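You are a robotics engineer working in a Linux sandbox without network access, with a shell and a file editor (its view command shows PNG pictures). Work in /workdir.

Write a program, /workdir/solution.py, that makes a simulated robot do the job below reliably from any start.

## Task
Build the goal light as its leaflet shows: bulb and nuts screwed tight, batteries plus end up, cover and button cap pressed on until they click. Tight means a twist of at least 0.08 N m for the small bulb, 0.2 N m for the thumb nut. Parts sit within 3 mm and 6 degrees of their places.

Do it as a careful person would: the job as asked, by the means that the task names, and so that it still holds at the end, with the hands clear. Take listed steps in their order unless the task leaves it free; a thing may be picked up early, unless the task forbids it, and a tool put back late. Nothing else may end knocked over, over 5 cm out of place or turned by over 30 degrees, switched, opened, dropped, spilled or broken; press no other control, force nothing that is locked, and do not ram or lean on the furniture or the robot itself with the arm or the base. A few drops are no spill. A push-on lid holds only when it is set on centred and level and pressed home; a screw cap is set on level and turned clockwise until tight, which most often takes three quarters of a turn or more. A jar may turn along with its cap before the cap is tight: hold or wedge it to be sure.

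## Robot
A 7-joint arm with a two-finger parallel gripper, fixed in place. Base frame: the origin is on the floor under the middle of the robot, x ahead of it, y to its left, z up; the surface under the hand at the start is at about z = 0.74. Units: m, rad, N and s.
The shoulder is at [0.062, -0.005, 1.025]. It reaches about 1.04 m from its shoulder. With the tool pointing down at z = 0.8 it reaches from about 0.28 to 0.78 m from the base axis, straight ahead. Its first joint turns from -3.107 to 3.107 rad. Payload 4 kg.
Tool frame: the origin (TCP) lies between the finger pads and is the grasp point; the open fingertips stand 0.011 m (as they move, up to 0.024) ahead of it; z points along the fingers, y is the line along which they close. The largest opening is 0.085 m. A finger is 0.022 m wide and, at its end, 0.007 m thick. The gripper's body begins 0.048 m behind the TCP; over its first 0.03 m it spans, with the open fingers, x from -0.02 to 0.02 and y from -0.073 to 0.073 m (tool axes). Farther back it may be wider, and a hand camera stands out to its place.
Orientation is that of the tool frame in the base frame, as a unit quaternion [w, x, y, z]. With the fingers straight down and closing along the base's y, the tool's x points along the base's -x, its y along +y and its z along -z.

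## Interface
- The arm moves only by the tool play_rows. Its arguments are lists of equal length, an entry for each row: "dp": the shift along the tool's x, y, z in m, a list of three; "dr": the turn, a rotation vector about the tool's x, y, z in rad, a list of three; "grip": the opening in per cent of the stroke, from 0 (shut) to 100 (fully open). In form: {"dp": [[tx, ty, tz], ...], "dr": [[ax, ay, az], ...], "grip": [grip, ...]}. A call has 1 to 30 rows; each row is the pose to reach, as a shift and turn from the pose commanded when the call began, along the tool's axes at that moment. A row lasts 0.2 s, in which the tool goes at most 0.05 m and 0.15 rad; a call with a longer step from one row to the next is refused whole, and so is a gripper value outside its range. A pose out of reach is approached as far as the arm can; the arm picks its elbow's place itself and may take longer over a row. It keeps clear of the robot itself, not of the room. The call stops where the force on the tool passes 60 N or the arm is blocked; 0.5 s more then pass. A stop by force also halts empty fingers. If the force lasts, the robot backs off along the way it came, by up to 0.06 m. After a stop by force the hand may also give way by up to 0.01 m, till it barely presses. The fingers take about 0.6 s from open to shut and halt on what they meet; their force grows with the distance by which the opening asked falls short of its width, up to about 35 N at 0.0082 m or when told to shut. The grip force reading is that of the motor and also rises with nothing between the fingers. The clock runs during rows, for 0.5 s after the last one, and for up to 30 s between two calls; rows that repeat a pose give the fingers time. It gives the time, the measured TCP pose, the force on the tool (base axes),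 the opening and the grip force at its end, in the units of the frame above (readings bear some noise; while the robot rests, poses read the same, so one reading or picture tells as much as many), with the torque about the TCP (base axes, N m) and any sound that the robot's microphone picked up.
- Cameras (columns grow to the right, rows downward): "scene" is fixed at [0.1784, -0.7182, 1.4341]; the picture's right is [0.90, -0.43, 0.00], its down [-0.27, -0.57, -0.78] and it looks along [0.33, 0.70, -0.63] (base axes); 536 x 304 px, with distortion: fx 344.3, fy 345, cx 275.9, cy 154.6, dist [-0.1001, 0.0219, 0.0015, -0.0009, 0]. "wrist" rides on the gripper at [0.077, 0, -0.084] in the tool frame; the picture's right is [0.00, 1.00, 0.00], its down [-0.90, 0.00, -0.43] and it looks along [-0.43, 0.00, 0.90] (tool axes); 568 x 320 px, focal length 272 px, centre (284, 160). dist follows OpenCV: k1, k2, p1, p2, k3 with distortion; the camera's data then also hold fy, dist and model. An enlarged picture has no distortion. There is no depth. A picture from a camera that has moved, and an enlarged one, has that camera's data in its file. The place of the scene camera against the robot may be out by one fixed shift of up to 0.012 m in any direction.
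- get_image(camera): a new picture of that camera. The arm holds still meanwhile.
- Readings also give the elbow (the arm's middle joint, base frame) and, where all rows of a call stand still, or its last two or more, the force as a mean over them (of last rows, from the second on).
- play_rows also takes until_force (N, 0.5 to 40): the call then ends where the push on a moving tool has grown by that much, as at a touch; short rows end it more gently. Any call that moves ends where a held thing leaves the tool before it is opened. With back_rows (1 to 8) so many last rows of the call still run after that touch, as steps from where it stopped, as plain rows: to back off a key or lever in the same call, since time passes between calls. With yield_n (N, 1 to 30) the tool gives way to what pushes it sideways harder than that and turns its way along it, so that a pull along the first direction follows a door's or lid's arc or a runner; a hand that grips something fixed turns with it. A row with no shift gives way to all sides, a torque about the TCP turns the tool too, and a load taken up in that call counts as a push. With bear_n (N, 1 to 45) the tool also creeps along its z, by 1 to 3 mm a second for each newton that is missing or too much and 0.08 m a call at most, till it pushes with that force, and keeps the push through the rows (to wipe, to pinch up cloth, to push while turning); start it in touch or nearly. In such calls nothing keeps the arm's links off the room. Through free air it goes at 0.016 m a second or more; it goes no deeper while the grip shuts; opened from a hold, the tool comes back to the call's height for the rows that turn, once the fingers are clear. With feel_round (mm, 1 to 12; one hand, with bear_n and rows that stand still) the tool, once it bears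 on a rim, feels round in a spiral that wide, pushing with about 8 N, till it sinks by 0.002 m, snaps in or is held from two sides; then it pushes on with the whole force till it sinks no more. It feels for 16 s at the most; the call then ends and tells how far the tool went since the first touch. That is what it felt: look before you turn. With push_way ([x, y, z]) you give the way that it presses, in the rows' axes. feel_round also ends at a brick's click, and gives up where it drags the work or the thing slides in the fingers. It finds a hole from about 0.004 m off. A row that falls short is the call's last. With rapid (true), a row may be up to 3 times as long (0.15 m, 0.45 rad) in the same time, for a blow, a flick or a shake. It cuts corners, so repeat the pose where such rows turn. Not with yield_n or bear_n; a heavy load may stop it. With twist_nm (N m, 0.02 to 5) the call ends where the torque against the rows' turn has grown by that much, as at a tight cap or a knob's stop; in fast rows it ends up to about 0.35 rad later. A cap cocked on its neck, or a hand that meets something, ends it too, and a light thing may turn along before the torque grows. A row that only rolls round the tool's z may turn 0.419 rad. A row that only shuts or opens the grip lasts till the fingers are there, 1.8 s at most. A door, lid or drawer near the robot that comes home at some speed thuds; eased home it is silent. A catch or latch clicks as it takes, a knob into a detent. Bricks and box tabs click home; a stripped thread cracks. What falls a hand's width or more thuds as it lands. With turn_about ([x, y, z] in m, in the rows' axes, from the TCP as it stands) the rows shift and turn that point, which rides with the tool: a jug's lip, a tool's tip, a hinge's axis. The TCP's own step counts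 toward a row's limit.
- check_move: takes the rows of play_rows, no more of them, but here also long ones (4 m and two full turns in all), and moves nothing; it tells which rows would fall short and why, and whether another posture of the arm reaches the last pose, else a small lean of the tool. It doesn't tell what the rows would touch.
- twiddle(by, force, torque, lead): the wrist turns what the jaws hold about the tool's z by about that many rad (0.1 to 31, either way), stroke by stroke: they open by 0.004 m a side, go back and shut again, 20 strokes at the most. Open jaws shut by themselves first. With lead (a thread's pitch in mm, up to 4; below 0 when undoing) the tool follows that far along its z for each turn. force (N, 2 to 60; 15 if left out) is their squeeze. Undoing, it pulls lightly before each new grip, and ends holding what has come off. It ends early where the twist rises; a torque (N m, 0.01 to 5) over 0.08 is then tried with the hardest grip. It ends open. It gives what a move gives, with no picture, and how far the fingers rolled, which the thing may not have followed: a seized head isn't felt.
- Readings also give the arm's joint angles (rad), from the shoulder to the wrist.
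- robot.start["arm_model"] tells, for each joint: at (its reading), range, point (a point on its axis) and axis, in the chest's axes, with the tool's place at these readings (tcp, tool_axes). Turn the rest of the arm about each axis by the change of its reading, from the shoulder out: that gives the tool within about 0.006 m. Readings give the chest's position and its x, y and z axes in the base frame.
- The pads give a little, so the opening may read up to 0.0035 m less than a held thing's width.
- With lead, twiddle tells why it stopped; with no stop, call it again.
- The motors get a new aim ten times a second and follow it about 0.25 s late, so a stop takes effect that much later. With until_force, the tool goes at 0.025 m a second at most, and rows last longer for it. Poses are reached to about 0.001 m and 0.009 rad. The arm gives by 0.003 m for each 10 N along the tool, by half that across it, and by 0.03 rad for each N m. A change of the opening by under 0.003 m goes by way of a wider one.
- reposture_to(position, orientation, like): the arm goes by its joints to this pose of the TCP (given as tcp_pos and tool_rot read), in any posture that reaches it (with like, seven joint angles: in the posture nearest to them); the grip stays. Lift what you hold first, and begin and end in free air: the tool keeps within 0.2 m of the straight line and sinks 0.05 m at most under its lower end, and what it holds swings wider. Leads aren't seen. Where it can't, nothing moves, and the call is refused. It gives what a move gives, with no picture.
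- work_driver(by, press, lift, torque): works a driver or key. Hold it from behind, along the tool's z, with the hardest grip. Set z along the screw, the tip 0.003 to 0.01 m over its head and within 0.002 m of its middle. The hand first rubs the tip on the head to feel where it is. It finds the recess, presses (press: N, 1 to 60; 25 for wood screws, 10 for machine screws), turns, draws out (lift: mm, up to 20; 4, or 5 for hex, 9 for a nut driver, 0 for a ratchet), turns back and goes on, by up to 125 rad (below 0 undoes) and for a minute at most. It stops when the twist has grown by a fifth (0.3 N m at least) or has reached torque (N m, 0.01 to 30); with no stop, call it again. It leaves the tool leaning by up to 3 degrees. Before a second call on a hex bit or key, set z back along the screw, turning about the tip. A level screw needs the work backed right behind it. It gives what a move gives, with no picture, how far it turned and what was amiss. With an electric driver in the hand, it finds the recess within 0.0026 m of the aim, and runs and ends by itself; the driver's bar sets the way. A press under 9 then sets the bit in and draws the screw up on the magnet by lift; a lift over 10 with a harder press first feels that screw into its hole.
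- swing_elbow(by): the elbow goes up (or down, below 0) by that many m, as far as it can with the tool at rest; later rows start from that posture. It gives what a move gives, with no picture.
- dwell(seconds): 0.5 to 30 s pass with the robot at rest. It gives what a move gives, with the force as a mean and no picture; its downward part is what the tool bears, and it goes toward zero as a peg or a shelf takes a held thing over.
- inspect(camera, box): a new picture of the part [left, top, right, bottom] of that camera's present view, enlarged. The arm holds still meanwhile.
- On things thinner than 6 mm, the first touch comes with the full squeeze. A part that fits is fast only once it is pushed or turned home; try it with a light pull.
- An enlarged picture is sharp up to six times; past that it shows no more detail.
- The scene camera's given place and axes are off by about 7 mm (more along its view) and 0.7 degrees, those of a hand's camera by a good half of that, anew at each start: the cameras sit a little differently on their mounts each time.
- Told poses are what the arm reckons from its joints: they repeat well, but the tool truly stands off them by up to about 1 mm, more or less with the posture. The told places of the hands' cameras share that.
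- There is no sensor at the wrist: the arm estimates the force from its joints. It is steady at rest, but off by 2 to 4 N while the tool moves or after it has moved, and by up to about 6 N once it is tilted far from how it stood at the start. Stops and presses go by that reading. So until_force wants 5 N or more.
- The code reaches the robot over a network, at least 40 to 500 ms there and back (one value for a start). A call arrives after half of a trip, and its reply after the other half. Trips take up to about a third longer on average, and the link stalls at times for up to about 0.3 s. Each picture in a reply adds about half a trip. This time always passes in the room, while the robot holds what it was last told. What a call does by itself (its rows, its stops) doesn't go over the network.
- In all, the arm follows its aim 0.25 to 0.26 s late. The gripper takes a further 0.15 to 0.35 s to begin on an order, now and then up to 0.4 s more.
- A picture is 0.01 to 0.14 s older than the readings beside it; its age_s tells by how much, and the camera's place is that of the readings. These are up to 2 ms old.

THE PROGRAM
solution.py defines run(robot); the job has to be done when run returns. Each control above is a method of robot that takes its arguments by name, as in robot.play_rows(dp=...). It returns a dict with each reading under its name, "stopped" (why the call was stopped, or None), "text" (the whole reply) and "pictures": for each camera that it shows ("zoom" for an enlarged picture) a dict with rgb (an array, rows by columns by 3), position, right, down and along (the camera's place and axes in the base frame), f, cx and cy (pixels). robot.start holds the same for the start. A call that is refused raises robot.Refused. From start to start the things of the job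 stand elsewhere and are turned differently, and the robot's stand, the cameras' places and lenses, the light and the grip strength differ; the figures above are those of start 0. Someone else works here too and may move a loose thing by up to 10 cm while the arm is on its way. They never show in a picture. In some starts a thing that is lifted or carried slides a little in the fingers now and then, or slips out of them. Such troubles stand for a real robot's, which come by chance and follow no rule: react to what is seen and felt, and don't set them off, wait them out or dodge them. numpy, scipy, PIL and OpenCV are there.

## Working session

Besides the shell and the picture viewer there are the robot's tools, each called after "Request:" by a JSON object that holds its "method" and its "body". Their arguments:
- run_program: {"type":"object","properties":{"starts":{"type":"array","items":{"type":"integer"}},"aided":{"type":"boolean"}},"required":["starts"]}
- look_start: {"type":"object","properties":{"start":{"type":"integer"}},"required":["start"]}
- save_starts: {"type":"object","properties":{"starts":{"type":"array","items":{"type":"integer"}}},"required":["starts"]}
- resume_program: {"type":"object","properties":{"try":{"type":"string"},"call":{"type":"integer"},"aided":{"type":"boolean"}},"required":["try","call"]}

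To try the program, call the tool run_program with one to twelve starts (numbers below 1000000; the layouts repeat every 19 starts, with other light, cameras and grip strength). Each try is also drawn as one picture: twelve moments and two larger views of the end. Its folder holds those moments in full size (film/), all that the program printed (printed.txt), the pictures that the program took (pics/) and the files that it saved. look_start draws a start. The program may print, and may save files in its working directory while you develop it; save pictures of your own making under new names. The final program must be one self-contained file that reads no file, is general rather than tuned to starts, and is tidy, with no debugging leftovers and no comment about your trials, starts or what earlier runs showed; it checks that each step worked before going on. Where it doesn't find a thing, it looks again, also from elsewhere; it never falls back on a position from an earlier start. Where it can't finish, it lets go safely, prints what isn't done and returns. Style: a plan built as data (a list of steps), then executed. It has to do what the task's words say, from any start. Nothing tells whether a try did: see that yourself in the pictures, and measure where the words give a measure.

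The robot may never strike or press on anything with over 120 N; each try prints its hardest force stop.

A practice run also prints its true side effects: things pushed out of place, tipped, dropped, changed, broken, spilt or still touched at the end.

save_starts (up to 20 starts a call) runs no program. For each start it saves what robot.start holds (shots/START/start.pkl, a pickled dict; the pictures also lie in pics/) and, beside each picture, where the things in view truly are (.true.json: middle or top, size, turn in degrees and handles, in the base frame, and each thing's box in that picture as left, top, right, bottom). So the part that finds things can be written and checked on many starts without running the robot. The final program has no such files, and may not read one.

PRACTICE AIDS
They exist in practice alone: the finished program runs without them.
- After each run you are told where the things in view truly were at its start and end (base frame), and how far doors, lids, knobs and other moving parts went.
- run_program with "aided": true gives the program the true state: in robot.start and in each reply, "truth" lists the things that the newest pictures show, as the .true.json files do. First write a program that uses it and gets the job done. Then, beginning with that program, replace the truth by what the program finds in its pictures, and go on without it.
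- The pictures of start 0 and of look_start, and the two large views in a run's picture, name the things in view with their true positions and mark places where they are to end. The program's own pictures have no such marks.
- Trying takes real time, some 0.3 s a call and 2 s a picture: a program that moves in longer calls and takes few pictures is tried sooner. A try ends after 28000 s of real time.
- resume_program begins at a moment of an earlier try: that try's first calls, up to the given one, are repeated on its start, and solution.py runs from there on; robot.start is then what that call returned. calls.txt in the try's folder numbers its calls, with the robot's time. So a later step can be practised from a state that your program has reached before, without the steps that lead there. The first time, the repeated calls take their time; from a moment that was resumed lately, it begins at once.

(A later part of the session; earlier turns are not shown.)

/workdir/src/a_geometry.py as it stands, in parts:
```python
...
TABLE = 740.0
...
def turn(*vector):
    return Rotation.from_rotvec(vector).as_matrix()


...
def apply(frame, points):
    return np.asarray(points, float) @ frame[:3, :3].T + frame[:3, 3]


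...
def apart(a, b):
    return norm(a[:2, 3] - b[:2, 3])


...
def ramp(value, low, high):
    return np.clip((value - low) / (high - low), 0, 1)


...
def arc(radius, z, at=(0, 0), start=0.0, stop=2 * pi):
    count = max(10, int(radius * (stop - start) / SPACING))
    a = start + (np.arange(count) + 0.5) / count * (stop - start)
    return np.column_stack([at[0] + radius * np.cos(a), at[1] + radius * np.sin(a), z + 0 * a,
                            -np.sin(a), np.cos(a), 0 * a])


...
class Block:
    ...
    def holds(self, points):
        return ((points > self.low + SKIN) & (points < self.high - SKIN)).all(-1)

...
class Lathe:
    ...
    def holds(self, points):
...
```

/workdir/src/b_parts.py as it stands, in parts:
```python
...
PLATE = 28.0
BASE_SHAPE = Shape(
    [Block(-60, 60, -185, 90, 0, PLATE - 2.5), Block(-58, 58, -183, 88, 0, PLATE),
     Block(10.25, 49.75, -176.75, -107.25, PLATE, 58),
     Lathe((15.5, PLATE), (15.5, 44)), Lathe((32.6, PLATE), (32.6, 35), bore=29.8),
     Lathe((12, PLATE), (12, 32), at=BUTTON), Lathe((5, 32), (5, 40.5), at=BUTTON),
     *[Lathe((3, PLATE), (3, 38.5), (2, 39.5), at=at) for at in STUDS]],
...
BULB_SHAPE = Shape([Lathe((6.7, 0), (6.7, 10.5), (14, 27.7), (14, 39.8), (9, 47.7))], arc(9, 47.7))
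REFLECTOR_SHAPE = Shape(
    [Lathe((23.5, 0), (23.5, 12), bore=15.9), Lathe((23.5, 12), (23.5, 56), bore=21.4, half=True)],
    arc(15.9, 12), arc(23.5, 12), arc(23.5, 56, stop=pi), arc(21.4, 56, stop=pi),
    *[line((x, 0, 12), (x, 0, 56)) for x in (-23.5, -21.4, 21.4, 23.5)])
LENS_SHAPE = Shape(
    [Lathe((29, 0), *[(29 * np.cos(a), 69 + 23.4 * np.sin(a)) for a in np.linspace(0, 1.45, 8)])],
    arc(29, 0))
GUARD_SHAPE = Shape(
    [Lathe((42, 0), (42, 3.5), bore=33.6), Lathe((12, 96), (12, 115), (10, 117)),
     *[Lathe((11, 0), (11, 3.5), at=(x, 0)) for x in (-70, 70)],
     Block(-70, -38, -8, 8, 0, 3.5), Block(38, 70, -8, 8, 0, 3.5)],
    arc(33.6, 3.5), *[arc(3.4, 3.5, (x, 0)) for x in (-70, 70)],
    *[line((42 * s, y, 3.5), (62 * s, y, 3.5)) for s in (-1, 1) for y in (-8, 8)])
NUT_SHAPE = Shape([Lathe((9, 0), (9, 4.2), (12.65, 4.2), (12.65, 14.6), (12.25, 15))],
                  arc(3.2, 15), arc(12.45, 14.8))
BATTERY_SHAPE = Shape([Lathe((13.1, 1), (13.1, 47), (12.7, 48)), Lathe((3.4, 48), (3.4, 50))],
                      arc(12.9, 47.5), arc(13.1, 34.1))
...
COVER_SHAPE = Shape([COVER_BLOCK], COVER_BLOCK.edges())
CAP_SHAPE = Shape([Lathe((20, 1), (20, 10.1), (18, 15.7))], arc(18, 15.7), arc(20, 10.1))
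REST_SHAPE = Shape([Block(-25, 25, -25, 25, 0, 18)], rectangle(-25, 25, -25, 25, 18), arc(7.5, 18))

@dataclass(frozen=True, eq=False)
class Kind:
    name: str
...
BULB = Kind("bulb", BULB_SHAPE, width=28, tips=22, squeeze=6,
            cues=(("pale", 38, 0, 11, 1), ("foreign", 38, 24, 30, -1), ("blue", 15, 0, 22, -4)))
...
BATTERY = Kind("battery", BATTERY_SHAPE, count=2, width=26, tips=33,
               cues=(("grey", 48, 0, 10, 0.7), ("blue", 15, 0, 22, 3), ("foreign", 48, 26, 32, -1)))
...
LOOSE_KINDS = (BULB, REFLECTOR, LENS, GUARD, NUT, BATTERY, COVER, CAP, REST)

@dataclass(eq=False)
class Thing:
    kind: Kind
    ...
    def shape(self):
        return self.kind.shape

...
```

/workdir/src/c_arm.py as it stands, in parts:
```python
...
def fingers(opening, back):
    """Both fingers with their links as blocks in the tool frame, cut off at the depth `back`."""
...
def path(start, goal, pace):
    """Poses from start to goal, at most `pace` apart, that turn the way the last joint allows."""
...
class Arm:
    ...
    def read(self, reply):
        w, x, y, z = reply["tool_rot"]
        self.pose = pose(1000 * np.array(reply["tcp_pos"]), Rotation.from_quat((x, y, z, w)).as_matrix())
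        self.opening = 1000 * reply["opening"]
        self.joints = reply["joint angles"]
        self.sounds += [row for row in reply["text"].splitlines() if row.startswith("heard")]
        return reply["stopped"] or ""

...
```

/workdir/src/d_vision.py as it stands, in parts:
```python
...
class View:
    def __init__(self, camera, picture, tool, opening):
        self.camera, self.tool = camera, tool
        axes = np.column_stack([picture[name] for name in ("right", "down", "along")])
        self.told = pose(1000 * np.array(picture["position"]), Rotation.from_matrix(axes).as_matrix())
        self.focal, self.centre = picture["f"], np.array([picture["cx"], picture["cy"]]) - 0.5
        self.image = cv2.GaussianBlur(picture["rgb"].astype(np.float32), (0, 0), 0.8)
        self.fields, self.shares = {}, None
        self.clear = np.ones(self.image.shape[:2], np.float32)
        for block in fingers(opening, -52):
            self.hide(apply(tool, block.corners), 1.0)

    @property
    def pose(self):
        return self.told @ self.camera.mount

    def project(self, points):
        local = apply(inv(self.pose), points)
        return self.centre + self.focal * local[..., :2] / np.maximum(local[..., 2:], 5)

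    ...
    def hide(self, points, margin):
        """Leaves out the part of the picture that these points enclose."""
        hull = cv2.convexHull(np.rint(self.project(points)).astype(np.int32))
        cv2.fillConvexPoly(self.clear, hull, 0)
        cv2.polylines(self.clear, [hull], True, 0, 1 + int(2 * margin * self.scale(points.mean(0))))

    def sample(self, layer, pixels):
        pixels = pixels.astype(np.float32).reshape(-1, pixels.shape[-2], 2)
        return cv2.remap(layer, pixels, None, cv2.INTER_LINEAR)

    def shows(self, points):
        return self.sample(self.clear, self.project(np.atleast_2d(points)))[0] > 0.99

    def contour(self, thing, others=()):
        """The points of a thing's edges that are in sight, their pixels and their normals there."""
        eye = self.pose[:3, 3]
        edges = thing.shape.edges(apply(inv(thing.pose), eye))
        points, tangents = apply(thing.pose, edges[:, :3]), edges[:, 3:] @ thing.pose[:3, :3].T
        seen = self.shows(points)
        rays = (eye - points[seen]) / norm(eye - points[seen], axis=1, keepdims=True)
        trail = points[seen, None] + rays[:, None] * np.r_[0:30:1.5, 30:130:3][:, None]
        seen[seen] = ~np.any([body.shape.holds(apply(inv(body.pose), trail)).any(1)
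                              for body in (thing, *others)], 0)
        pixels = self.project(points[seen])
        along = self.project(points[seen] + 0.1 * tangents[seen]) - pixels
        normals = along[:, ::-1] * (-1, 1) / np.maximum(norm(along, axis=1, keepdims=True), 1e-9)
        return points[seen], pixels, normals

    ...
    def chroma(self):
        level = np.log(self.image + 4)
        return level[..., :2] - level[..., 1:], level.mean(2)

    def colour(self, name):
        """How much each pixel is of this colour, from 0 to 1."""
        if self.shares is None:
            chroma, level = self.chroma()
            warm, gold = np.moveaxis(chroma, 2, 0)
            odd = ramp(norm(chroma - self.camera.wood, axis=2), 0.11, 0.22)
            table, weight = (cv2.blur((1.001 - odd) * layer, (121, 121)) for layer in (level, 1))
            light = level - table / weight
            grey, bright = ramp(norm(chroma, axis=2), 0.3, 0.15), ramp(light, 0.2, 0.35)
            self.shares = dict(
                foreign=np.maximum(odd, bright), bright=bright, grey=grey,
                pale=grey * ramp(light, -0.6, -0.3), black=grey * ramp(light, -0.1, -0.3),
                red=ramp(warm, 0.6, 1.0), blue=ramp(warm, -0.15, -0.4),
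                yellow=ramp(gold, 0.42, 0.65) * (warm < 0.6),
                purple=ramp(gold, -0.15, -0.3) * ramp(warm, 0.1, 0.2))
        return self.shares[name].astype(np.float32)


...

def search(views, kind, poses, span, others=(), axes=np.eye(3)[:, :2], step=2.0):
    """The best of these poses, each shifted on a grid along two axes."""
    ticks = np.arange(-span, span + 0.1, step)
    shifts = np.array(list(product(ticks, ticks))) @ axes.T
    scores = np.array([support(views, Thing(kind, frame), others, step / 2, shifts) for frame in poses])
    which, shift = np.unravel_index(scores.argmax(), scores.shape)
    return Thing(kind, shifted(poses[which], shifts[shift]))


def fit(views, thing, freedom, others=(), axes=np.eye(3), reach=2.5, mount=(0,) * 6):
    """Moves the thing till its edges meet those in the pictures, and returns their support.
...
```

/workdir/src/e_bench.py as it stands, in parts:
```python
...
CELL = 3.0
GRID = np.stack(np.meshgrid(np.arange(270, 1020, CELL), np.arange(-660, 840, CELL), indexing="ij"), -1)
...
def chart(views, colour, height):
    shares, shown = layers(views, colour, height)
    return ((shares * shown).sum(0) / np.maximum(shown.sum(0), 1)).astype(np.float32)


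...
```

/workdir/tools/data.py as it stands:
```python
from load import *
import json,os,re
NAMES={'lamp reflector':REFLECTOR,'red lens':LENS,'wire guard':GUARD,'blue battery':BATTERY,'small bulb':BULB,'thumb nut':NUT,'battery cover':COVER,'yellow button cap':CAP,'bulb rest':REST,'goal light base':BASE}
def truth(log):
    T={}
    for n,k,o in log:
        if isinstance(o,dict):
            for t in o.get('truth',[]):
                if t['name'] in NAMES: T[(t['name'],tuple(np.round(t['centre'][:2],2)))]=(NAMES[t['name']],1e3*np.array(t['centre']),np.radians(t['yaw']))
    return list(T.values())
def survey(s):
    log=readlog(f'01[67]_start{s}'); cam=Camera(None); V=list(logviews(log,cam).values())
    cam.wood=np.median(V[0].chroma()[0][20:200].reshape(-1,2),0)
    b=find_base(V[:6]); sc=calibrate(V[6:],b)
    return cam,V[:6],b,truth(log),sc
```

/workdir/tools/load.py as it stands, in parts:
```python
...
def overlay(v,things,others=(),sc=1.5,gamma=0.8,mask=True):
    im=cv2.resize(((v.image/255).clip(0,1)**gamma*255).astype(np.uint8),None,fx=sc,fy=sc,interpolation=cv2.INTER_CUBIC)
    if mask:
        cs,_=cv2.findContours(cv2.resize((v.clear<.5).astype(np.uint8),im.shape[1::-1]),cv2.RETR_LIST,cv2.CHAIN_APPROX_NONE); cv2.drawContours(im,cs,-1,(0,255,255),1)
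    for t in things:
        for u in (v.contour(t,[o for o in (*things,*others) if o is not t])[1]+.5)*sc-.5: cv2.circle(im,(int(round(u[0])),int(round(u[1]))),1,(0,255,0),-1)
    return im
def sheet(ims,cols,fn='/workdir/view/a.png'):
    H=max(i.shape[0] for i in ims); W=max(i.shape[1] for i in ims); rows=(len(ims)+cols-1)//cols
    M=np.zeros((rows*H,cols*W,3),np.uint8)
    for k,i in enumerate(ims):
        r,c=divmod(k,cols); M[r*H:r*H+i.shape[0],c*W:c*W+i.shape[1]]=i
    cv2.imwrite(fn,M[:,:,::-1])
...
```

View /workdir/view/a.png

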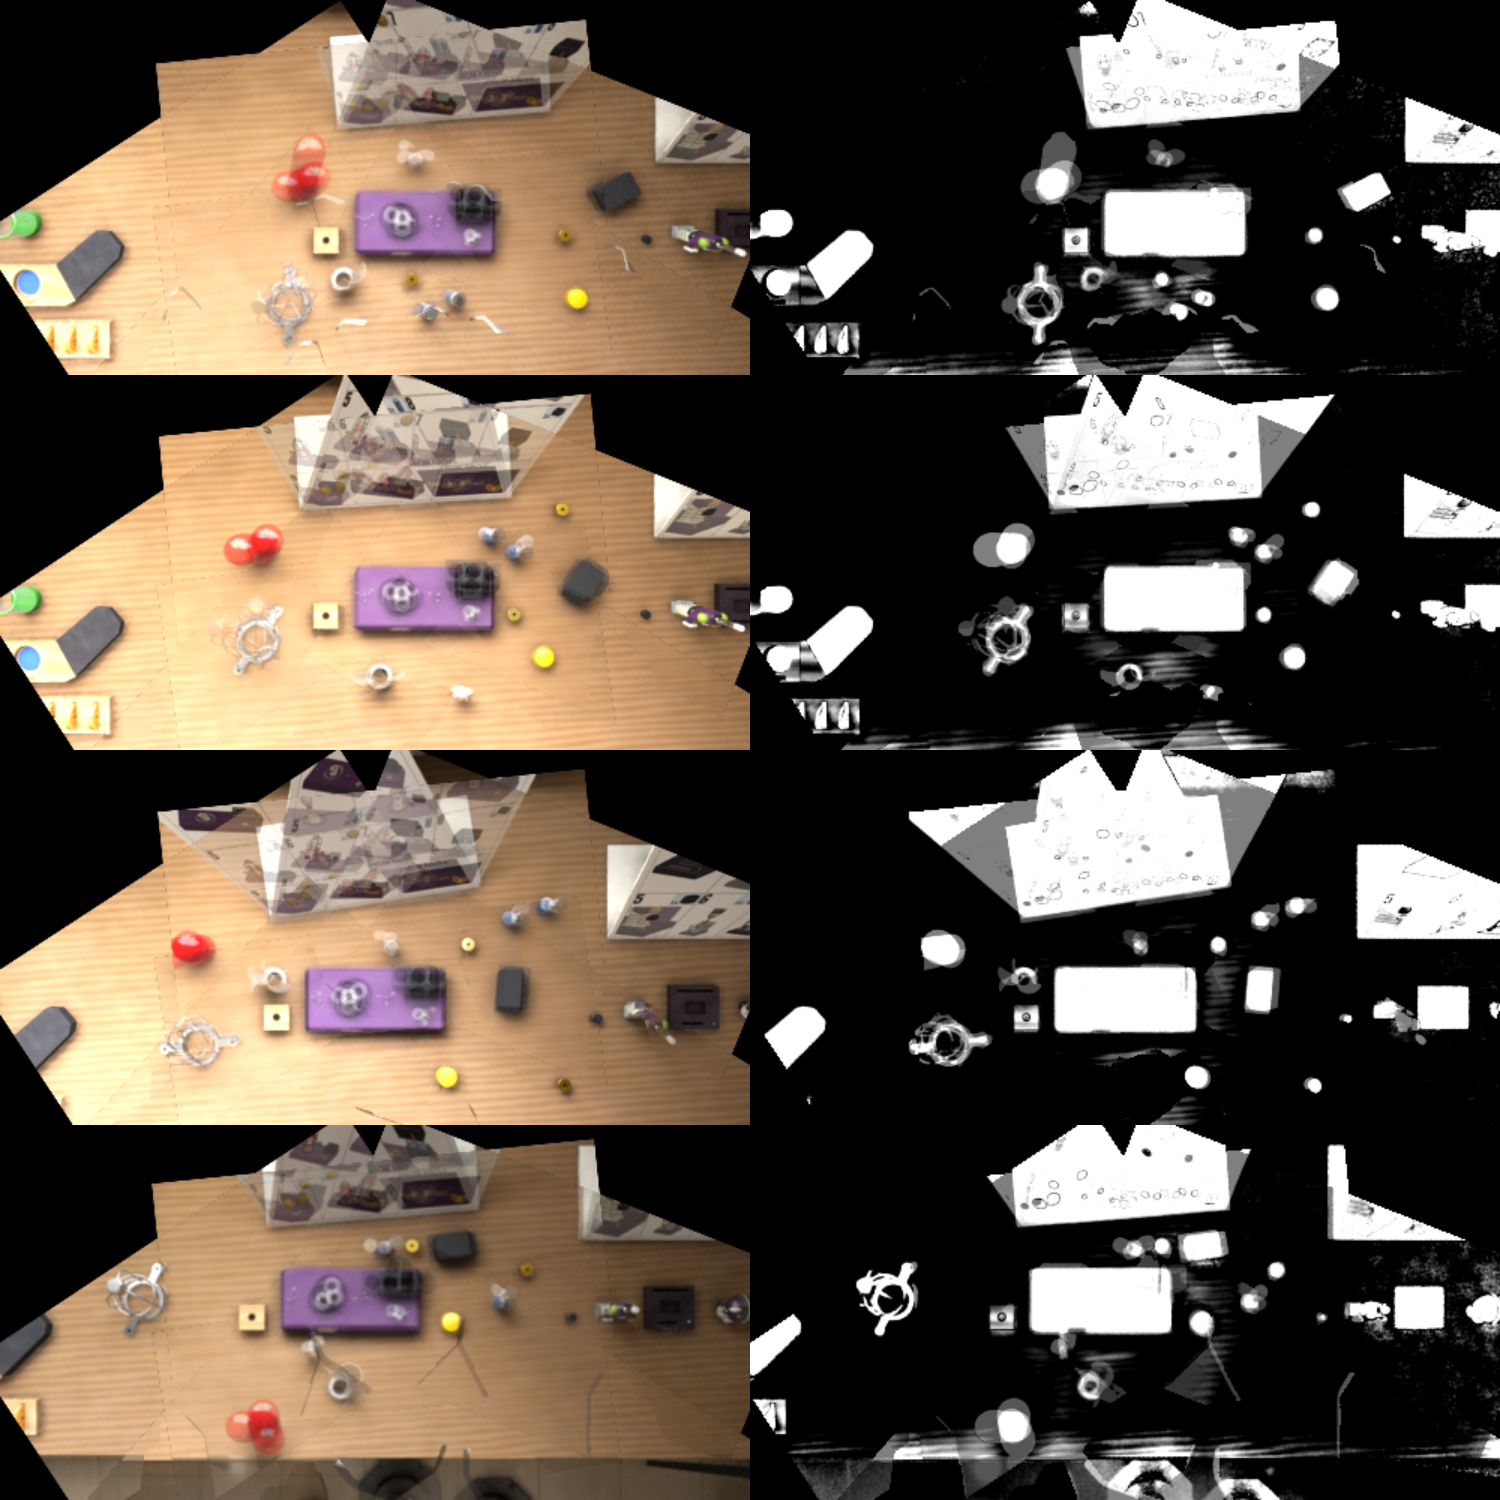

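```bash
cd /workdir; python3 - <<'E'
s=open('src/d_vision.py').read()
s=s.replace('''        self.camera, self.tool = camera, tool
''','''        self.camera, self.tool, self.opening = camera, tool, opening
''')
s=s.replace('''        self.fields, self.shares = {}, None
        self.clear = np.ones(self.image.shape[:2], np.float32)
        for block in fingers(opening, -52):
            self.hide(apply(tool, block.corners), 1.0)
''','''        self.hide_fingers()

    def hide_fingers(self):
        self.fields, self.shares = {}, None
        self.clear = np.ones(self.image.shape[:2], np.float32)
        for block in fingers(self.opening, -52):
            self.hide(apply(self.tool, block.corners), 1.0)
''')
open('src/d_vision.py','w').write(s)
s=open('tools/data.py').read()
s=s.replace("    return cam,V[:6]","    for v in V: v.hide_fingers()\n    return cam,V[:6]")
open('tools/data.py','w').write(s)
E
cat >> src/e_bench.py <<'E'


def likelihood(views, kind):
    """For each cell, how much the colours round it are those of this kind standing there."""
    total = 0
    for colour, height, inner, outer, weight in kind.cues:
        ticks = np.arange(-(outer // CELL), outer // CELL + 1) * CELL
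        distance = np.hypot(ticks, ticks[:, None])
        ring = ((distance >= inner) & (distance <= outer)).astype(np.float32)
        total = total + weight * cv2.filter2D(chart(views, colour, height), -1, ring / ring.sum())
    return total


def peaks(values, count):
    """The places and values of the highest local maxima."""
    tops = np.argwhere((values >= cv2.dilate(values, np.ones((9, 9)))) & (values > 0.1))
    best = sorted(map(tuple, tops), key=lambda cell: -values[cell])[:count]
    return [(GRID[cell], values[cell]) for cell in best]


def standing(kind, place):
    """The poses in which a thing of this kind may stand at this place."""
    return [pose((*place, TABLE), turn(0, 0, angle)) for angle in np.arange(0, kind.period or 0.1, 0.13)]
E
cat > /tmp/t.py <<'E'
import sys; sys.path.insert(0,'/workdir/tools')
from data import *
import time
R={k.name:[] for k in LOOSE_KINDS}
for s in range(19,38):
    cam,V,b,T,sc=survey(s); t0=time.time()
    for k in LOOSE_KINDS:
        for rank,(p,val) in enumerate(peaks(likelihood(V,k),k.count+4)):
            t=search(V,k,standing(k,p),9,[b],step=3); su=fit(V,t,(4,4,0,0,0,0.1 if k.period else 0),[b],reach=3)
            near=min(T,key=lambda x:norm(x[1][:2]-t.pose[:2,3])); d=norm(near[1][:2]-t.pose[:2,3])
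            R[k.name].append((s,rank,float(val),float(su),near[0].name if d<25 else '-',d,t.pose[:2,3].round().tolist()))
print(time.time()-t0)
pickle.dump(R,open('/tmp/R.pkl','wb'))
for k in LOOSE_KINDS:
    good=[r for r in R[k.name] if r[4]==k.name and r[5]<7]; bad=[r for r in R[k.name] if r not in good]
    print(k.name,len(set((g[0],round(g[5],0)) for g in good)),'/',19*k.count,'cue',np.percentile([g[2] for g in good],[0,10,50]),'sup',np.percentile([g[3] for g in good],[0,10,50]),'maxrank',max(g[1] for g in good))
    print('   worst',[(g[0],round(g[2],2),round(g[3],2)) for g in sorted(good,key=lambda g:g[2]*g[3])[:3]])
    print('   false',[(g[0],round(g[2],2),round(g[3],2),g[4],round(g[5])) for g in sorted(bad,key=lambda g:-g[2]*g[3])[:5]])
E
python3 /tmp/t.py
```

```text
7.28495454788208
bulb 19 / 19 cue [0.82 0.94 0.98] sup [0.43 0.51 0.59] maxrank 3
   worst [(33, 0.99, 0.43), (36, 0.87, 0.51), (35, 0.94, 0.5)]
   false [(35, 0.78, 0.5, 'battery', 6), (33, 0.85, 0.45, 'battery', 3), (19, 0.87, 0.44, 'battery', 1), (25, 0.91, 0.41, 'battery', 2), (19, 0.88, 0.42, 'battery', 2)]
reflector 14 / 19 cue [1.04 1.08 1.23] sup [0.55 0.57 0.64] maxrank 4
   worst [(25, 1.04, 0.63), (37, 1.22, 0.55), (33, 1.25, 0.55)]
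   false [(36, 1.48, 0.32, '-', 164), (33, 1.23, 0.38, '-', 262), (25, 1.41, 0.32, '-', 134), (23, 1.5, 0.3, '-', 209), (33, 1.58, 0.29, '-', 163)]
lens 18 / 19 cue [0.71 0.77 0.8 ] sup [0.76 0.79 0.83] maxrank 0
   worst [(30, 0.71, 0.84), (33, 0.78, 0.79), (31, 0.77, 0.8)]
   false [(32, 0.58, 0.25, 'lens', 21), (35, 0.14, 0.43, '-', 514), (35, 0.12, 0.15, '-', 61)]
guard 19 / 19 cue [0.77 0.86 0.97] sup [0.51 0.54 0.6 ] maxrank 0
   worst [(32, 0.87, 0.51), (26, 0.84, 0.56), (35, 0.9, 0.52)]
   false [(36, 0.72, 0.23, '-', 186), (33, 0.97, 0.16, '-', 195), (23, 0.72, 0.21, '-', 220), (24, 0.86, 0.17, '-', 181), (30, 0.76, 0.19, '-', 185)]
thumb nut 32 / 38 cue [0.75 0.77 0.9 ] sup [0.56 0.65 0.7 ] maxrank 1
   worst [(33, 0.86, 0.56), (33, 0.86, 0.57), (20, 0.76, 0.68)]
   false [(25, 0.68, 0.43, '-', 525), (29, 0.44, 0.59, 'bulb', 13), (34, 0.72, 0.32, '-', 512), (28, 0.67, 0.33, '-', 454), (19, 0.61, 0.36, '-', 447)]
battery 26 / 38 cue [0.47 0.56 0.64] sup [0.3  0.53 0.6 ] maxrank 4
   worst [(28, 0.58, 0.3), (19, 0.61, 0.39), (19, 0.58, 0.47)]
   false [(24, 2.17, 0.38, '-', 444), (28, 2.39, 0.23, '-', 493), (19, 2.74, 0.18, '-', 557), (23, 2.61, 0.19, '-', 473), (34, 1.74, 0.26, '-', 456)]
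battery cover 19 / 19 cue [0.91 0.93 0.97] sup [0.69 0.71 0.76] maxrank 1
   worst [(25, 0.91, 0.73), (26, 0.95, 0.7), (33, 0.98, 0.69)]
   false [(21, 0.94, 0.62, '-', 97), (22, 0.96, 0.59, '-', 98), (30, 0.96, 0.58, '-', 98), (20, 0.99, 0.55, '-', 100), (27, 0.95, 0.57, '-', 100)]
button cap 19 / 19 cue [0.75 0.81 0.89] sup [0.75 0.83 0.87] maxrank 0
   worst [(31, 0.78, 0.75), (33, 0.75, 0.78), (36, 0.82, 0.85)]
   false [(36, 0.8, 0.48, 'thumb nut', 8), (34, 0.77, 0.47, '-', 455), (33, 0.71, 0.44, 'thumb nut', 10), (34, 0.76, 0.41, 'thumb nut', 8), (35, 0.75, 0.41, 'thumb nut', 4)]
bulb rest 19 / 19 cue [0.64 0.66 0.77] sup [0.73 0.86 0.88] maxrank 1
   worst [(33, 0.67, 0.73), (31, 0.64, 0.83), (32, 0.65, 0.88)]
   false [(36, 0.55, 0.33, '-', 323), (26, 0.59, 0.29, '-', 291), (23, 0.49, 0.25, '-', 411), (32, 0.49, 0.25, '-', 48), (28, 0.46, 0.26, '-', 442)]
```

```bash
cd /workdir; cat > /tmp/t.py <<'E'
import sys; sys.path.insert(0,'/workdir/tools')
from data import *
import time
R={k.name:[] for k in LOOSE_KINDS}
for s in range(19,38):
    cam,V,b,T,sc=survey(s); t0=time.time()
    crowded=cv2.blur(chart(V,'foreign',10),(51,51))
    free=(BASE_SHAPE.box.distance(apply(inv(b.pose),np.dstack([GRID,np.full(GRID.shape[:2],TABLE+10)])))>8)
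    for k in LOOSE_KINDS:
        lk=likelihood(V,k)
        for x in T:
            if x[0] is k:
                i,j=np.rint((x[1][:2]-GRID[0,0])/CELL).astype(int)
                row=[s,lk[i-2:i+3,j-2:j+3].max(),crowded[i,j]]
                for colour,height,inner,outer,w in k.cues:
                    c=chart(V,colour,height); d=norm(GRID-x[1][:2],axis=2); row.append(c[(d>=inner)&(d<=outer)].mean())
                d=norm(GRID-x[1][:2],axis=2); row.append(chart(V,'blue',20)[d<25].mean()); row.append(chart(V,'blue',20)[d<25].max())
                R[k.name].append(row)
for k in LOOSE_KINDS:
    a=np.array(R[k.name]); print(k.name,k.cues); print(np.percentile(a[:,1:],[0,10,50,100],axis=0))
E
python3 /tmp/t.py
```

```text
bulb (('pale', 38, 0, 11, 1), ('foreign', 38, 24, 30, -1), ('blue', 15, 0, 22, -4))
[[0.82 0.04 0.81 0.   0.   0.   0.  ]
 [0.92 0.05 0.91 0.   0.   0.   0.  ]
 [0.98 0.25 0.97 0.01 0.   0.   0.  ]
 [1.   0.45 1.   0.15 0.   0.   0.  ]]
reflector (('pale', 12, 16, 23, 1), ('pale', 56, 20, 25, 1), ('foreign', 12, 40, 48, -1))
[[0.99 0.06 0.59 0.39 0.01 0.   0.  ]
 [1.05 0.08 0.61 0.4  0.03 0.   0.  ]
 [1.22 0.13 0.69 0.51 0.06 0.   0.  ]
 [1.37 0.32 0.87 0.64 0.26 0.   0.  ]]
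lens (('red', 60, 0, 24, 1), ('red', 60, 55, 65, -1))
[[0.38 0.14 0.27 0.   0.   0.  ]
 [0.75 0.22 0.75 0.01 0.   0.  ]
 [0.8  0.25 0.79 0.02 0.   0.  ]
 [0.84 0.38 0.86 0.09 0.   0.  ]]
guard (('pale', 3, 35, 41, 1.3), ('foreign', 3, 50, 58, -1))
[[0.77 0.19 0.78 0.13 0.   0.  ]
 [0.86 0.2  0.81 0.14 0.   0.  ]
 [0.97 0.22 0.89 0.21 0.   0.  ]
 [1.06 0.28 0.97 0.32 0.   0.  ]]
thumb nut (('yellow', 14, 4, 11, 0.5), ('foreign', 14, 4, 11, 0.5), ('foreign', 14, 17, 22, -1))
[[0.75 0.03 0.65 0.89 0.   0.   0.  ]
 [0.77 0.04 0.71 0.96 0.04 0.   0.  ]
 [0.9  0.13 0.96 1.   0.1  0.   0.  ]
 [1.   0.54 1.   1.   0.23 0.   0.  ]]
battery (('grey', 48, 0, 10, 0.7), ('blue', 15, 0, 22, 3), ('foreign', 48, 26, 32, -1))
[[0.47 0.05 0.83 0.   0.07 0.   0.  ]
 [0.56 0.07 0.94 0.   0.08 0.   0.05]
 [0.64 0.13 0.99 0.03 0.12 0.02 0.29]
 [1.25 0.47 1.   0.21 0.33 0.15 0.67]]
battery cover (('black', 37, 0, 22, 1), ('black', 37, 50, 58, -1))
[[0.91 0.2  0.79 0.   0.   0.  ]
 [0.92 0.21 0.96 0.01 0.   0.  ]
 [0.95 0.23 1.   0.06 0.   0.  ]
 [1.   0.34 1.   0.12 0.   0.  ]]
button cap (('yellow', 15, 0, 17, 0.6), ('foreign', 15, 0, 17, 0.4), ('foreign', 15, 26, 32, -1))
[[0.75 0.08 0.69 0.99 0.   0.   0.  ]
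 [0.8  0.08 0.81 1.   0.06 0.   0.  ]
 [0.89 0.1  0.95 1.   0.12 0.   0.  ]
 [0.98 0.39 1.   1.   0.2  0.   0.  ]]
bulb rest (('bright', 18, 11, 23, 1), ('grey', 18, 11, 23, -1), ('bright', 18, 38, 44, -1))
[[0.64 0.15 0.66 0.   0.   0.   0.  ]
 [0.66 0.16 0.68 0.   0.   0.   0.  ]
 [0.77 0.18 0.79 0.01 0.   0.   0.  ]
 [0.94 0.27 0.96 0.11 0.01 0.   0.  ]]
```

```bash
cd /workdir; cat > /tmp/t.py <<'E'
import sys; sys.path.insert(0,'/workdir/tools')
from data import *
ims=[]
for s in (19,21,25,28,33,35,36,30):
    cam,V,b,T,sc=survey(s); row=[]
    for k in (BULB,BATTERY):
        for x in T:
            if x[0] is k:
                n=0
                for v in V:
                    if v.shows(x[1])[0] and n<2:
                        u=v.project(x[1]); row.append(cv2.resize(cv2.getRectSubPix(v.image.astype(np.uint8),(44,44),tuple(map(float,u))),None,fx=3,fy=3,interpolation=cv2.INTER_CUBIC)); n+=1
                        c=cv2.getRectSubPix(np.ascontiguousarray(v.chroma()[0][...,0]),(24,24),tuple(map(float,u))); print(k.name[:3],np.percentile(c,[2,10]),end=' ')
                row+=[row[-1]*0]*(2-n)
    print(); ims+=row
sheet(ims,12)
E
python3 /tmp/t.py
```

```text
bul [0.03 0.12] bul [-0.  0.] bat [-0.01  0.03] bat [-0.1   0.01] bat [0.02 0.03] 
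bul [0.01 0.02] bul [-0.  0.] bat [-0.21 -0.15] bat [-0.22 -0.09] bat [-0.1   0.01] bat [0.02 0.02] 
bul [-0.  0.] bul [0.01 0.05] bat [0. 0.] bat [-0.09  0.02] bat [-0.31 -0.27] bat [0.02 0.03] 
bul [0.   0.07] bul [0. 0.] bat [0.02 0.08] bat [-0.39 -0.19] bat [0.06 0.07] 
bul [-0.01  0.  ] bul [-0.03 -0.03] bat [-0.02 -0.02] bat [-0.2  -0.06] bat [-0.26 -0.06] bat [-0.11 -0.03] 
bul [-0.  0.] bul [0.05 0.05] bat [-0.  0.] bat [-0.21 -0.06] bat [-0.26 -0.1 ] bat [0.04 0.06] 
bul [-0.02 -0.02] bul [-0.02 -0.01] bat [-0.02 -0.01] bat [-0.01 -0.  ] bat [-0.25 -0.14] bat [-0.19 -0.09] 
bul [0. 0.] bul [0.   0.03] bat [-0.35 -0.18] bat [-0. -0.] bat [-0.41 -0.32] bat [-0. -0.] 
```

View /workdir/view/a.png

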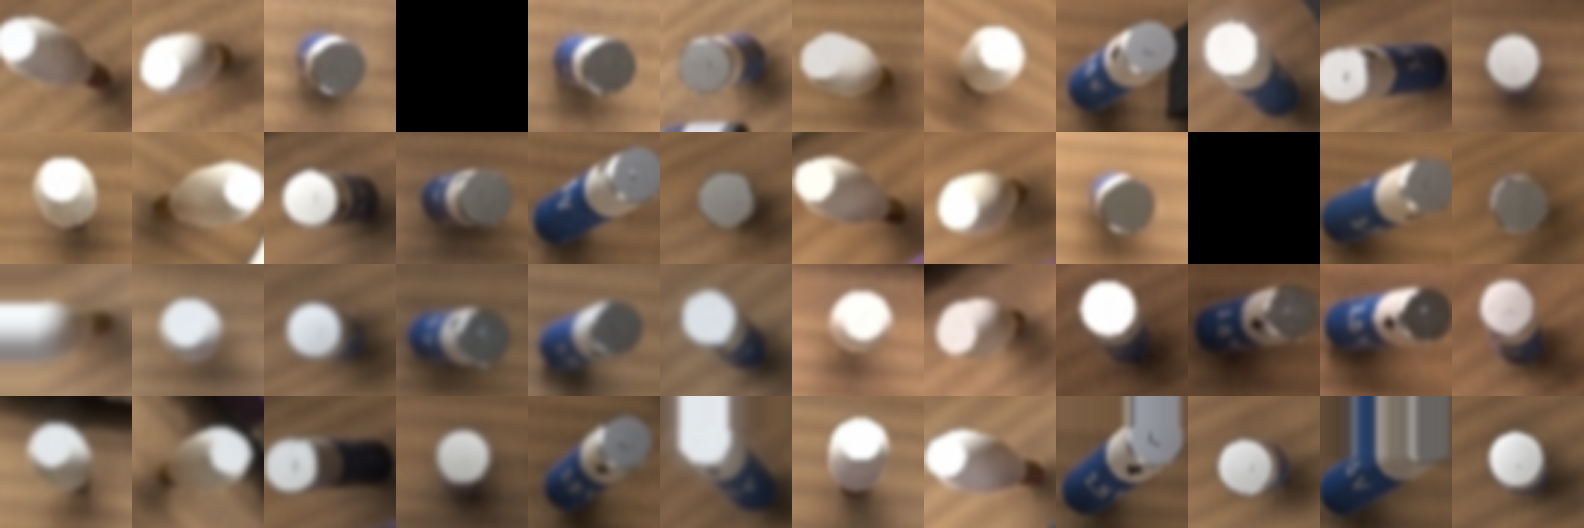

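```bash
cd /workdir; python3 - <<'E'
s=open('src/b_parts.py').read()
i=s.index("@dataclass(frozen=True, eq=False)\nclass Kind"); j=s.index("@dataclass(eq=False)\nclass Thing")
s=s[:i]+'''@dataclass(frozen=True)
class Grip:
    width: float             # between the fingers
    tips: float              # height of the fingertips above the part's underside
    yaws: tuple = ()         # yaws of the hand against the part; none: any will do
    squeeze: float = 12.0    # how far the fingers are told to close past the width


@dataclass(frozen=True, eq=False)
class Kind:
    name: str
    shape: Shape
    colour: str
    painted: tuple           # (radius, height) of rings on its surface that have this colour
    cues: tuple = ()         # (colour, height, inner radius, outer radius, weight) seen from above
    grips: tuple = ()        # the first suits its seat; any other serves to carry it
    count: int = 1
    period: float = 0.0      # the turn after which it looks the same; 0 for a round thing


BASE = Kind("base", BASE_SHAPE, "purple", ((50, PLATE),), period=2 * pi)
BULB = Kind("bulb", BULB_SHAPE, "pale", ((11, 21), (14, 30), (14, 36)),
            cues=(("pale", 38, 0, 11, 1), ("foreign", 38, 24, 30, -1)),
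            grips=(Grip(28, 22, squeeze=6),))
REFLECTOR = Kind("reflector", REFLECTOR_SHAPE, "pale", ((18.5, 12),), period=2 * pi,
                 cues=(("pale", 12, 16, 23, 1), ("pale", 56, 20, 25, 0.6), ("foreign", 12, 40, 48, -1.4)),
                 grips=(Grip(47, 10, (1.5 * pi,)), Grip(47, 2)))
LENS = Kind("lens", LENS_SHAPE, "red", ((29, 25), (29, 55), (20, 86)),
            cues=(("red", 60, 0, 24, 1), ("red", 60, 55, 65, -1)),
            grips=(Grip(58, 32),))
GUARD = Kind("guard", GUARD_SHAPE, "pale", ((38, 3.5),), period=pi,
             cues=(("pale", 3, 35, 41, 1.3), ("foreign", 3, 50, 58, -1)),
             grips=(Grip(24, 103, (0.5 * pi, 1.5 * pi)), Grip(24, 103)))
NUT = Kind("thumb nut", NUT_SHAPE, "yellow", ((8, 15), (12.7, 9)), count=2,
           cues=(("yellow", 14, 4, 11, 0.5), ("foreign", 14, 4, 11, 0.5), ("foreign", 14, 17, 22, -1)),
           grips=(Grip(25.3, 3),))
BATTERY = Kind("battery", BATTERY_SHAPE, "blue", ((13.1, 8), (13.1, 18), (13.1, 28)), count=2,
               cues=(("grey", 48, 0, 10, 1), ("foreign", 48, 26, 32, -1)),
               grips=(Grip(26.2, 33),))
COVER = Kind("battery cover", COVER_SHAPE, "black", ((10, 37), (20, 37)), period=pi,
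             cues=(("black", 37, 0, 22, 1), ("black", 37, 50, 58, -1)),
             grips=(Grip(46.5, 14, (0, pi)), Grip(76.9, 14, (0.5 * pi, 1.5 * pi))))
CAP = Kind("button cap", CAP_SHAPE, "yellow", ((14, 16), (20, 6)),
           cues=(("yellow", 15, 0, 17, 0.6), ("foreign", 15, 0, 17, 0.4), ("foreign", 15, 26, 32, -1)),
           grips=(Grip(40, 4),))
REST = Kind("bulb rest", REST_SHAPE, "bright", ((17, 18),), period=pi / 2,
            cues=(("bright", 18, 11, 23, 1), ("grey", 18, 11, 23, -1), ("bright", 18, 38, 44, -1)))
LOOSE_KINDS = (BULB, REFLECTOR, LENS, GUARD, NUT, BATTERY, COVER, CAP, REST)


'''+s[j:]
open('src/b_parts.py','w').write(s)
s=open('src/d_vision.py').read()
old=s[s.index("    def contour(self, thing, others=()):"):s.index("        pixels = self.project(points[seen])\n")]
new='''    def in_sight(self, points, bodies):
        seen = self.shows(points)
        rays = self.pose[:3, 3] - points[seen]
        rays /= norm(rays, axis=1, keepdims=True)
        trail = points[seen, None] + rays[:, None] * np.r_[0:30:1.5, 30:130:3][:, None]
        seen[seen] = ~np.any([body.shape.holds(apply(inv(body.pose), trail)).any(1) for body in bodies], 0)
        return seen

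    def contour(self, thing, others=()):
        """The points of a thing's edges that are in sight, their pixels and their normals there."""
        edges = thing.shape.edges(apply(inv(thing.pose), self.pose[:3, 3]))
        points, tangents = apply(thing.pose, edges[:, :3]), edges[:, 3:] @ thing.pose[:3, :3].T
        seen = self.in_sight(points, (thing, *others))
'''
s=s.replace(old,new)
s=s.replace("blue=ramp(warm, -0.15, -0.4)","blue=ramp(warm + gold, -0.12, -0.35)")
s=s.replace('''def search(views''','''def tint(views, thing, others=()):
    """How much of a thing's surface has the colour that it should have."""
    points = apply(thing.pose, np.vstack([arc(*ring)[:, :3] for ring in thing.kind.painted]))
    shares = [[0.5] * 4]
    for view in views:
        seen = points[view.in_sight(points, (thing, *others))]
        if len(seen):
            shares.append(view.sample(view.colour(thing.kind.colour), view.project(seen))[0])
    return np.hstack(shares).mean()


def search(views''')
open('src/d_vision.py','w').write(s)
E
cat > /tmp/t.py <<'E'
import sys; sys.path.insert(0,'/workdir/tools')
from data import *
import time
R={k.name:[] for k in LOOSE_KINDS}
for s in range(19,38):
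    cam,V,b,T,sc=survey(s); t0=time.time()
    free=(cv2.blur(chart(V,'foreign',10),(51,51))<0.65)&(BASE_SHAPE.box.distance(apply(inv(b.pose),np.dstack([GRID,np.full(GRID.shape[:2],TABLE+10)])))>8)
    for k in LOOSE_KINDS:
        for rank,(p,val) in enumerate(peaks(likelihood(V,k)*free,k.count+4)):
            W=[v for v in V if v.shows(pose((*p,TABLE+20))[:3,3])[0]]
            t=search(W,k,standing(k,p),12,[b],step=3); su=fit(W,t,(4,4,0,0,0,0.1 if k.period else 0),[b],reach=3)
            near=min(T,key=lambda x:norm(x[1][:2]-t.pose[:2,3])); d=norm(near[1][:2]-t.pose[:2,3])
            R[k.name].append((s,rank,float(tint(W,t,[b])),float(su),near[0].name if d<25 else '-',d,tuple(near[1])))
print(time.time()-t0)
for k in LOOSE_KINDS:
    good=[r for r in R[k.name] if r[4]==k.name and r[5]<7]; bad=[r for r in R[k.name] if r not in good]
    print(k.name,len(set((g[0],g[6]) for g in good)),'/',19*k.count,'tint',np.percentile([g[2] for g in good],[0,10,50]),'sup',np.percentile([g[3] for g in good],[0,10,50]),'maxrank',max(g[1] for g in good))
    f=lambda g:.3*g[2]+g[3]
    print('   worst',[(g[0],round(g[2],2),round(g[3],2)) for g in sorted(good,key=f)[:3]])
    print('   false',[(g[0],round(g[2],2),round(g[3],2),g[4],round(g[5])) for g in sorted(bad,key=f)[::-1][:4]])
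E
python3 /tmp/t.py
```

```text
5.199815988540649
bulb 19 / 19 tint [0.36 0.4  0.54] sup [0.43 0.51 0.6 ] maxrank 3
   worst [(33, 0.62, 0.43), (36, 0.47, 0.5), (35, 0.47, 0.5)]
   false [(32, 0.79, 0.51, '-', 358), (19, 0.73, 0.5, 'battery', 1), (24, 0.82, 0.46, '-', 297), (24, 0.58, 0.5, 'battery', 3)]
reflector 19 / 19 tint [0.84 0.85 0.94] sup [0.55 0.59 0.63] maxrank 4
   worst [(37, 0.88, 0.55), (33, 0.94, 0.55), (34, 0.91, 0.6)]
   false [(25, 0.95, 0.44, '-', 154), (25, 0.83, 0.44, '-', 175), (29, 0.9, 0.38, '-', 324), (23, 0.89, 0.37, '-', 332)]
lens 18 / 19 tint [0.45 0.49 0.54] sup [0.76 0.79 0.84] maxrank 0
   worst [(24, 0.58, 0.76), (33, 0.49, 0.79), (29, 0.52, 0.81)]
   false [(35, 0.19, 0.53, '-', 514), (32, 0.29, 0.33, 'lens', 16), (35, 0.12, 0.18, '-', 61)]
guard 19 / 19 tint [0.79 0.88 0.93] sup [0.48 0.52 0.57] maxrank 0
   worst [(32, 0.93, 0.48), (26, 0.91, 0.51), (35, 0.9, 0.52)]
   false [(26, 0.9, 0.25, '-', 345), (31, 0.92, 0.24, '-', 301), (37, 0.83, 0.24, '-', 241), (36, 0.71, 0.27, '-', 190)]
thumb nut 38 / 38 tint [0.65 0.71 0.84] sup [0.57 0.66 0.71] maxrank 1
   worst [(33, 0.65, 0.57), (33, 0.83, 0.57), (26, 0.66, 0.69)]
   false [(25, 0.92, 0.43, '-', 525), (30, 0.98, 0.39, 'button cap', 8), (19, 0.98, 0.38, 'button cap', 4), (28, 0.95, 0.39, 'button cap', 7)]
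battery 37 / 38 tint [0.04 0.13 0.3 ] sup [0.31 0.53 0.6 ] maxrank 5
   worst [(28, 0.04, 0.31), (19, 0.12, 0.44), (19, 0.14, 0.47)]
   false [(29, 0.03, 0.54, 'bulb', 5), (29, 0.03, 0.54, 'bulb', 5), (29, 0.03, 0.54, 'bulb', 5), (31, 0.01, 0.5, 'bulb', 4)]
battery cover 19 / 19 tint [0.8  0.96 0.99] sup [0.69 0.71 0.76] maxrank 0
   worst [(26, 0.8, 0.7), (33, 0.99, 0.69), (36, 0.98, 0.71)]
   false [(34, 0.9, 0.45, '-', 182), (28, 0.96, 0.4, '-', 378), (30, 0.97, 0.38, '-', 290), (23, 0.97, 0.36, '-', 350)]
button cap 19 / 19 tint [0.7  0.75 0.91] sup [0.75 0.82 0.87] maxrank 0
   worst [(31, 0.7, 0.75), (33, 0.73, 0.78), (36, 0.76, 0.83)]
   false [(34, 0.68, 0.48, '-', 458), (19, 0.65, 0.43, '-', 553), (36, 0.28, 0.48, 'thumb nut', 8), (31, 0.25, 0.49, 'thumb nut', 7)]
bulb rest 19 / 19 tint [0.63 0.64 0.81] sup [0.73 0.86 0.88] maxrank 1
   worst [(33, 0.81, 0.73), (31, 0.64, 0.83), (22, 0.63, 0.88)]
   false [(36, 0.57, 0.33, '-', 323), (33, 0.92, 0.2, '-', 164), (26, 0.95, 0.18, '-', 199), (31, 0.95, 0.18, '-', 130)]
```

```bash
cd /workdir; python3 - <<'E'
s=open('src/b_parts.py').read()
s=s.replace('''BULB_SHAPE, "pale", ((11, 21), (14, 30), (14, 36)),''','''BULB_SHAPE, "pale", ((6, 48), (11.5, 44)),''')
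s=s.replace("LOOSE_KINDS = (BULB, REFLECTOR, LENS, GUARD, NUT, BATTERY, COVER, CAP, REST)","LOOSE_KINDS = (REST, LENS, COVER, CAP, GUARD, REFLECTOR, NUT, BATTERY, BULB)")
open('src/b_parts.py','w').write(s)
E
cat > /tmp/t.py <<'E'
import sys; sys.path.insert(0,'/workdir/tools')
from data import *
import time
C={}
for s in range(19,38):
    cam,V,b,T,sc=survey(s); t0=time.time()
    free=(cv2.blur(chart(V,'foreign',10),(51,51))<0.65)&(BASE_SHAPE.box.distance(apply(inv(b.pose),np.dstack([GRID,np.full(GRID.shape[:2],TABLE+10)])))>8)
    out=[]
    for k in LOOSE_KINDS:
        c=[]
        for rank,(p,val) in enumerate(peaks(likelihood(V,k)*free,k.count+3)):
            W=[v for v in V if v.shows(pose((*p,TABLE+20))[:3,3])[0]]
            t=search(W,k,standing(k,p),12,[b],step=3); su=fit(W,t,(4,4,0,0,0,0.1 if k.period else 0),[b],reach=3)
            ti=tint(W,t,[b])
            c.append((su+0.3*val+0.3*ti-0.2*ramp(norm(t.middle-b.middle),400,550),t,su,val,ti))
        c.sort(key=lambda x:-x[0]); n=0; msg=''
        for sc,t,su,val,ti in c:
            if any(apart(t.pose,o.pose)<25 for o in out if o.kind is k): continue
            near=min([x for x in T if x[0] is k],key=lambda x:norm(x[1][:2]-t.pose[:2,3])); d=norm(near[1][:2]-t.pose[:2,3])
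            if n<k.count:
                out.append(t); n+=1; last=sc
                free&=norm(GRID-t.pose[:2,3],axis=2)>min(t.shape.radius,42)+8
                if d>6: print(s,k.name,'WRONG',round(d),np.round([sc,su,val,ti],2))
                C.setdefault(k.name,[]).append([sc,0])
            else: C[k.name][-1][1]=sc; break
for k,v in C.items():
    v=np.array(v); print(k,'true min',np.sort(v[:,0])[:3],'runner-up max',np.sort(v[:,1])[-3:],'gap',np.sort(v[:,0]-v[:,1])[:3])
E
python3 /tmp/t.py
```

```text
20 battery WRONG 357 [0.69 0.39 0.99 0.02]
20 bulb WRONG 352 [0.84 0.37 0.66 0.93]
28 battery WRONG 270 [0.62 0.35 0.88 0.01]
28 bulb WRONG 273 [0.85 0.42 0.76 0.67]
29 battery WRONG 483 [0.84 0.54 1.   0.03]
29 bulb WRONG 484 [0.87 0.36 0.75 0.96]
32 lens WRONG 16 [0.58 0.33 0.58 0.29]
32 reflector WRONG 731 [0.68 0.32 0.95 0.8 ]
bulb rest true min [1.17 1.22 1.27] runner-up max [0.62 0.63 0.69] gap [0.54 0.62 0.64]
lens true min [0.58 1.17 1.19] runner-up max [0.   0.   0.43] gap [0.58 0.84 1.17]
battery cover true min [1.22 1.27 1.28] runner-up max [0.8  0.82 0.97] gap [0.4  0.48 0.49]
button cap true min [1.19 1.22 1.3 ] runner-up max [0.75 0.75 0.81] gap [0.45 0.49 0.5 ]
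guard true min [0.93 0.99 1.06] runner-up max [0.58 0.58 0.63] gap [0.47 0.52 0.52]
reflector true min [0.68 1.11 1.12] runner-up max [0.74 0.74 0.77] gap [0.11 0.39 0.39]
thumb nut true min [1.02 1.08 1.14] runner-up max [0.58 0.71 0.71] gap [0.49 0.5  0.56]
battery true min [0.62 0.69 0.75] runner-up max [0.79 0.79 0.8 ] gap [0.03 0.07 0.12]
bulb true min [0.84 0.85 0.87] runner-up max [0.74 0.79 0.8 ] gap [0.19 0.22 0.27]
```

```bash
cd /workdir; python3 - <<'E'
s=open('src/d_vision.py').read()
i=s.index("def tint("); j=s.index("def search(")
s=s[:i]+'''def tint(views, thing, others=()):
    """How much of a thing's surface has the colour that it should have, in the best view."""
    points = apply(thing.pose, np.vstack([arc(*ring)[:, :3] for ring in thing.kind.painted]))
    best = 0.0
    for view in views:
        seen = points[view.in_sight(points, (thing, *others))]
        if len(seen):
            shares = view.sample(view.colour(thing.kind.colour), view.project(seen))
            best = max(best, shares.sum() / (len(seen) + 4))
    return best


'''+s[j:]
open('src/d_vision.py','w').write(s)
E
sed -i 's/0.3\*val+0.3\*ti/0.2*val+0.4*ti/' /tmp/t.py; python3 /tmp/t.py
cat > /tmp/u.py <<'E'
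import sys; sys.path.insert(0,'/workdir/tools')
from data import *
ims=[]
for s,k,p in ((32,REFLECTOR,(345,228)),(20,BATTERY,(412,29)),(28,BATTERY,(400,1))):
    cam,V,b,T,sc=survey(s)
    lk=likelihood(V,k); i,j=np.rint((np.array(p)-GRID[0,0])/CELL).astype(int); print(lk[i-2:i+3,j-2:j+3].max(),[round(float(v),2) for _,v in peaks(lk,8)])
    x=min(T,key=lambda x:norm(x[1][:2]-p)); t=Thing(k,pose((*p,TABLE),turn(0,0,x[2])))
    ims+=[overlay(V[n],[t],sc=1) for n in (0,1,5)]
sheet(ims,3)
E
python3 /tmp/u.py
```

```text
20 battery WRONG 357 [0.58 0.39 0.99 0.  ]
20 bulb WRONG 352 [0.86 0.37 0.66 0.91]
28 battery WRONG 270 [0.53 0.35 0.88 0.  ]
28 bulb WRONG 273 [0.82 0.42 0.76 0.63]
29 battery WRONG 483 [0.73 0.54 1.   0.  ]
29 bulb WRONG 484 [0.87 0.36 0.75 0.9 ]
32 lens WRONG 16 [0.55 0.33 0.58 0.27]
32 reflector WRONG 731 [0.65 0.32 0.95 0.76]
bulb rest true min [1.21 1.22 1.27] runner-up max [0.65 0.66 0.7 ] gap [0.56 0.59 0.62]
lens true min [0.55 1.17 1.19] runner-up max [0.   0.   0.41] gap [0.55 0.83 1.17]
battery cover true min [1.24 1.26 1.26] runner-up max [0.8  0.81 0.97] gap [0.39 0.46 0.49]
button cap true min [1.21 1.24 1.31] runner-up max [0.73 0.75 0.75] gap [0.51 0.55 0.56]
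guard true min [0.93 0.98 1.05] runner-up max [0.58 0.62 0.64] gap [0.46 0.51 0.51]
reflector true min [0.65 1.08 1.11] runner-up max [0.72 0.72 0.78] gap [0.12 0.39 0.44]
thumb nut true min [1.05 1.08 1.13] runner-up max [0.57 0.65 0.7 ] gap [0.49 0.54 0.59]
battery true min [0.53 0.58 0.66] runner-up max [0.68 0.69 0.69] gap [0.04 0.07 0.2 ]
bulb true min [0.82 0.86 0.87] runner-up max [0.73 0.77 0.78] gap [0.21 0.23 0.27]
0.6845722 [0.95, 0.93, 0.73, 0.71, 0.68, 0.65, 0.64, 0.63]
0.8516468 [0.99, 0.85, 0.8, 0.8, 0.74, 0.71, 0.69, 0.69]
0.87558985 [0.88, 0.88, 0.72, 0.67, 0.65, 0.62, 0.59, 0.57]
```

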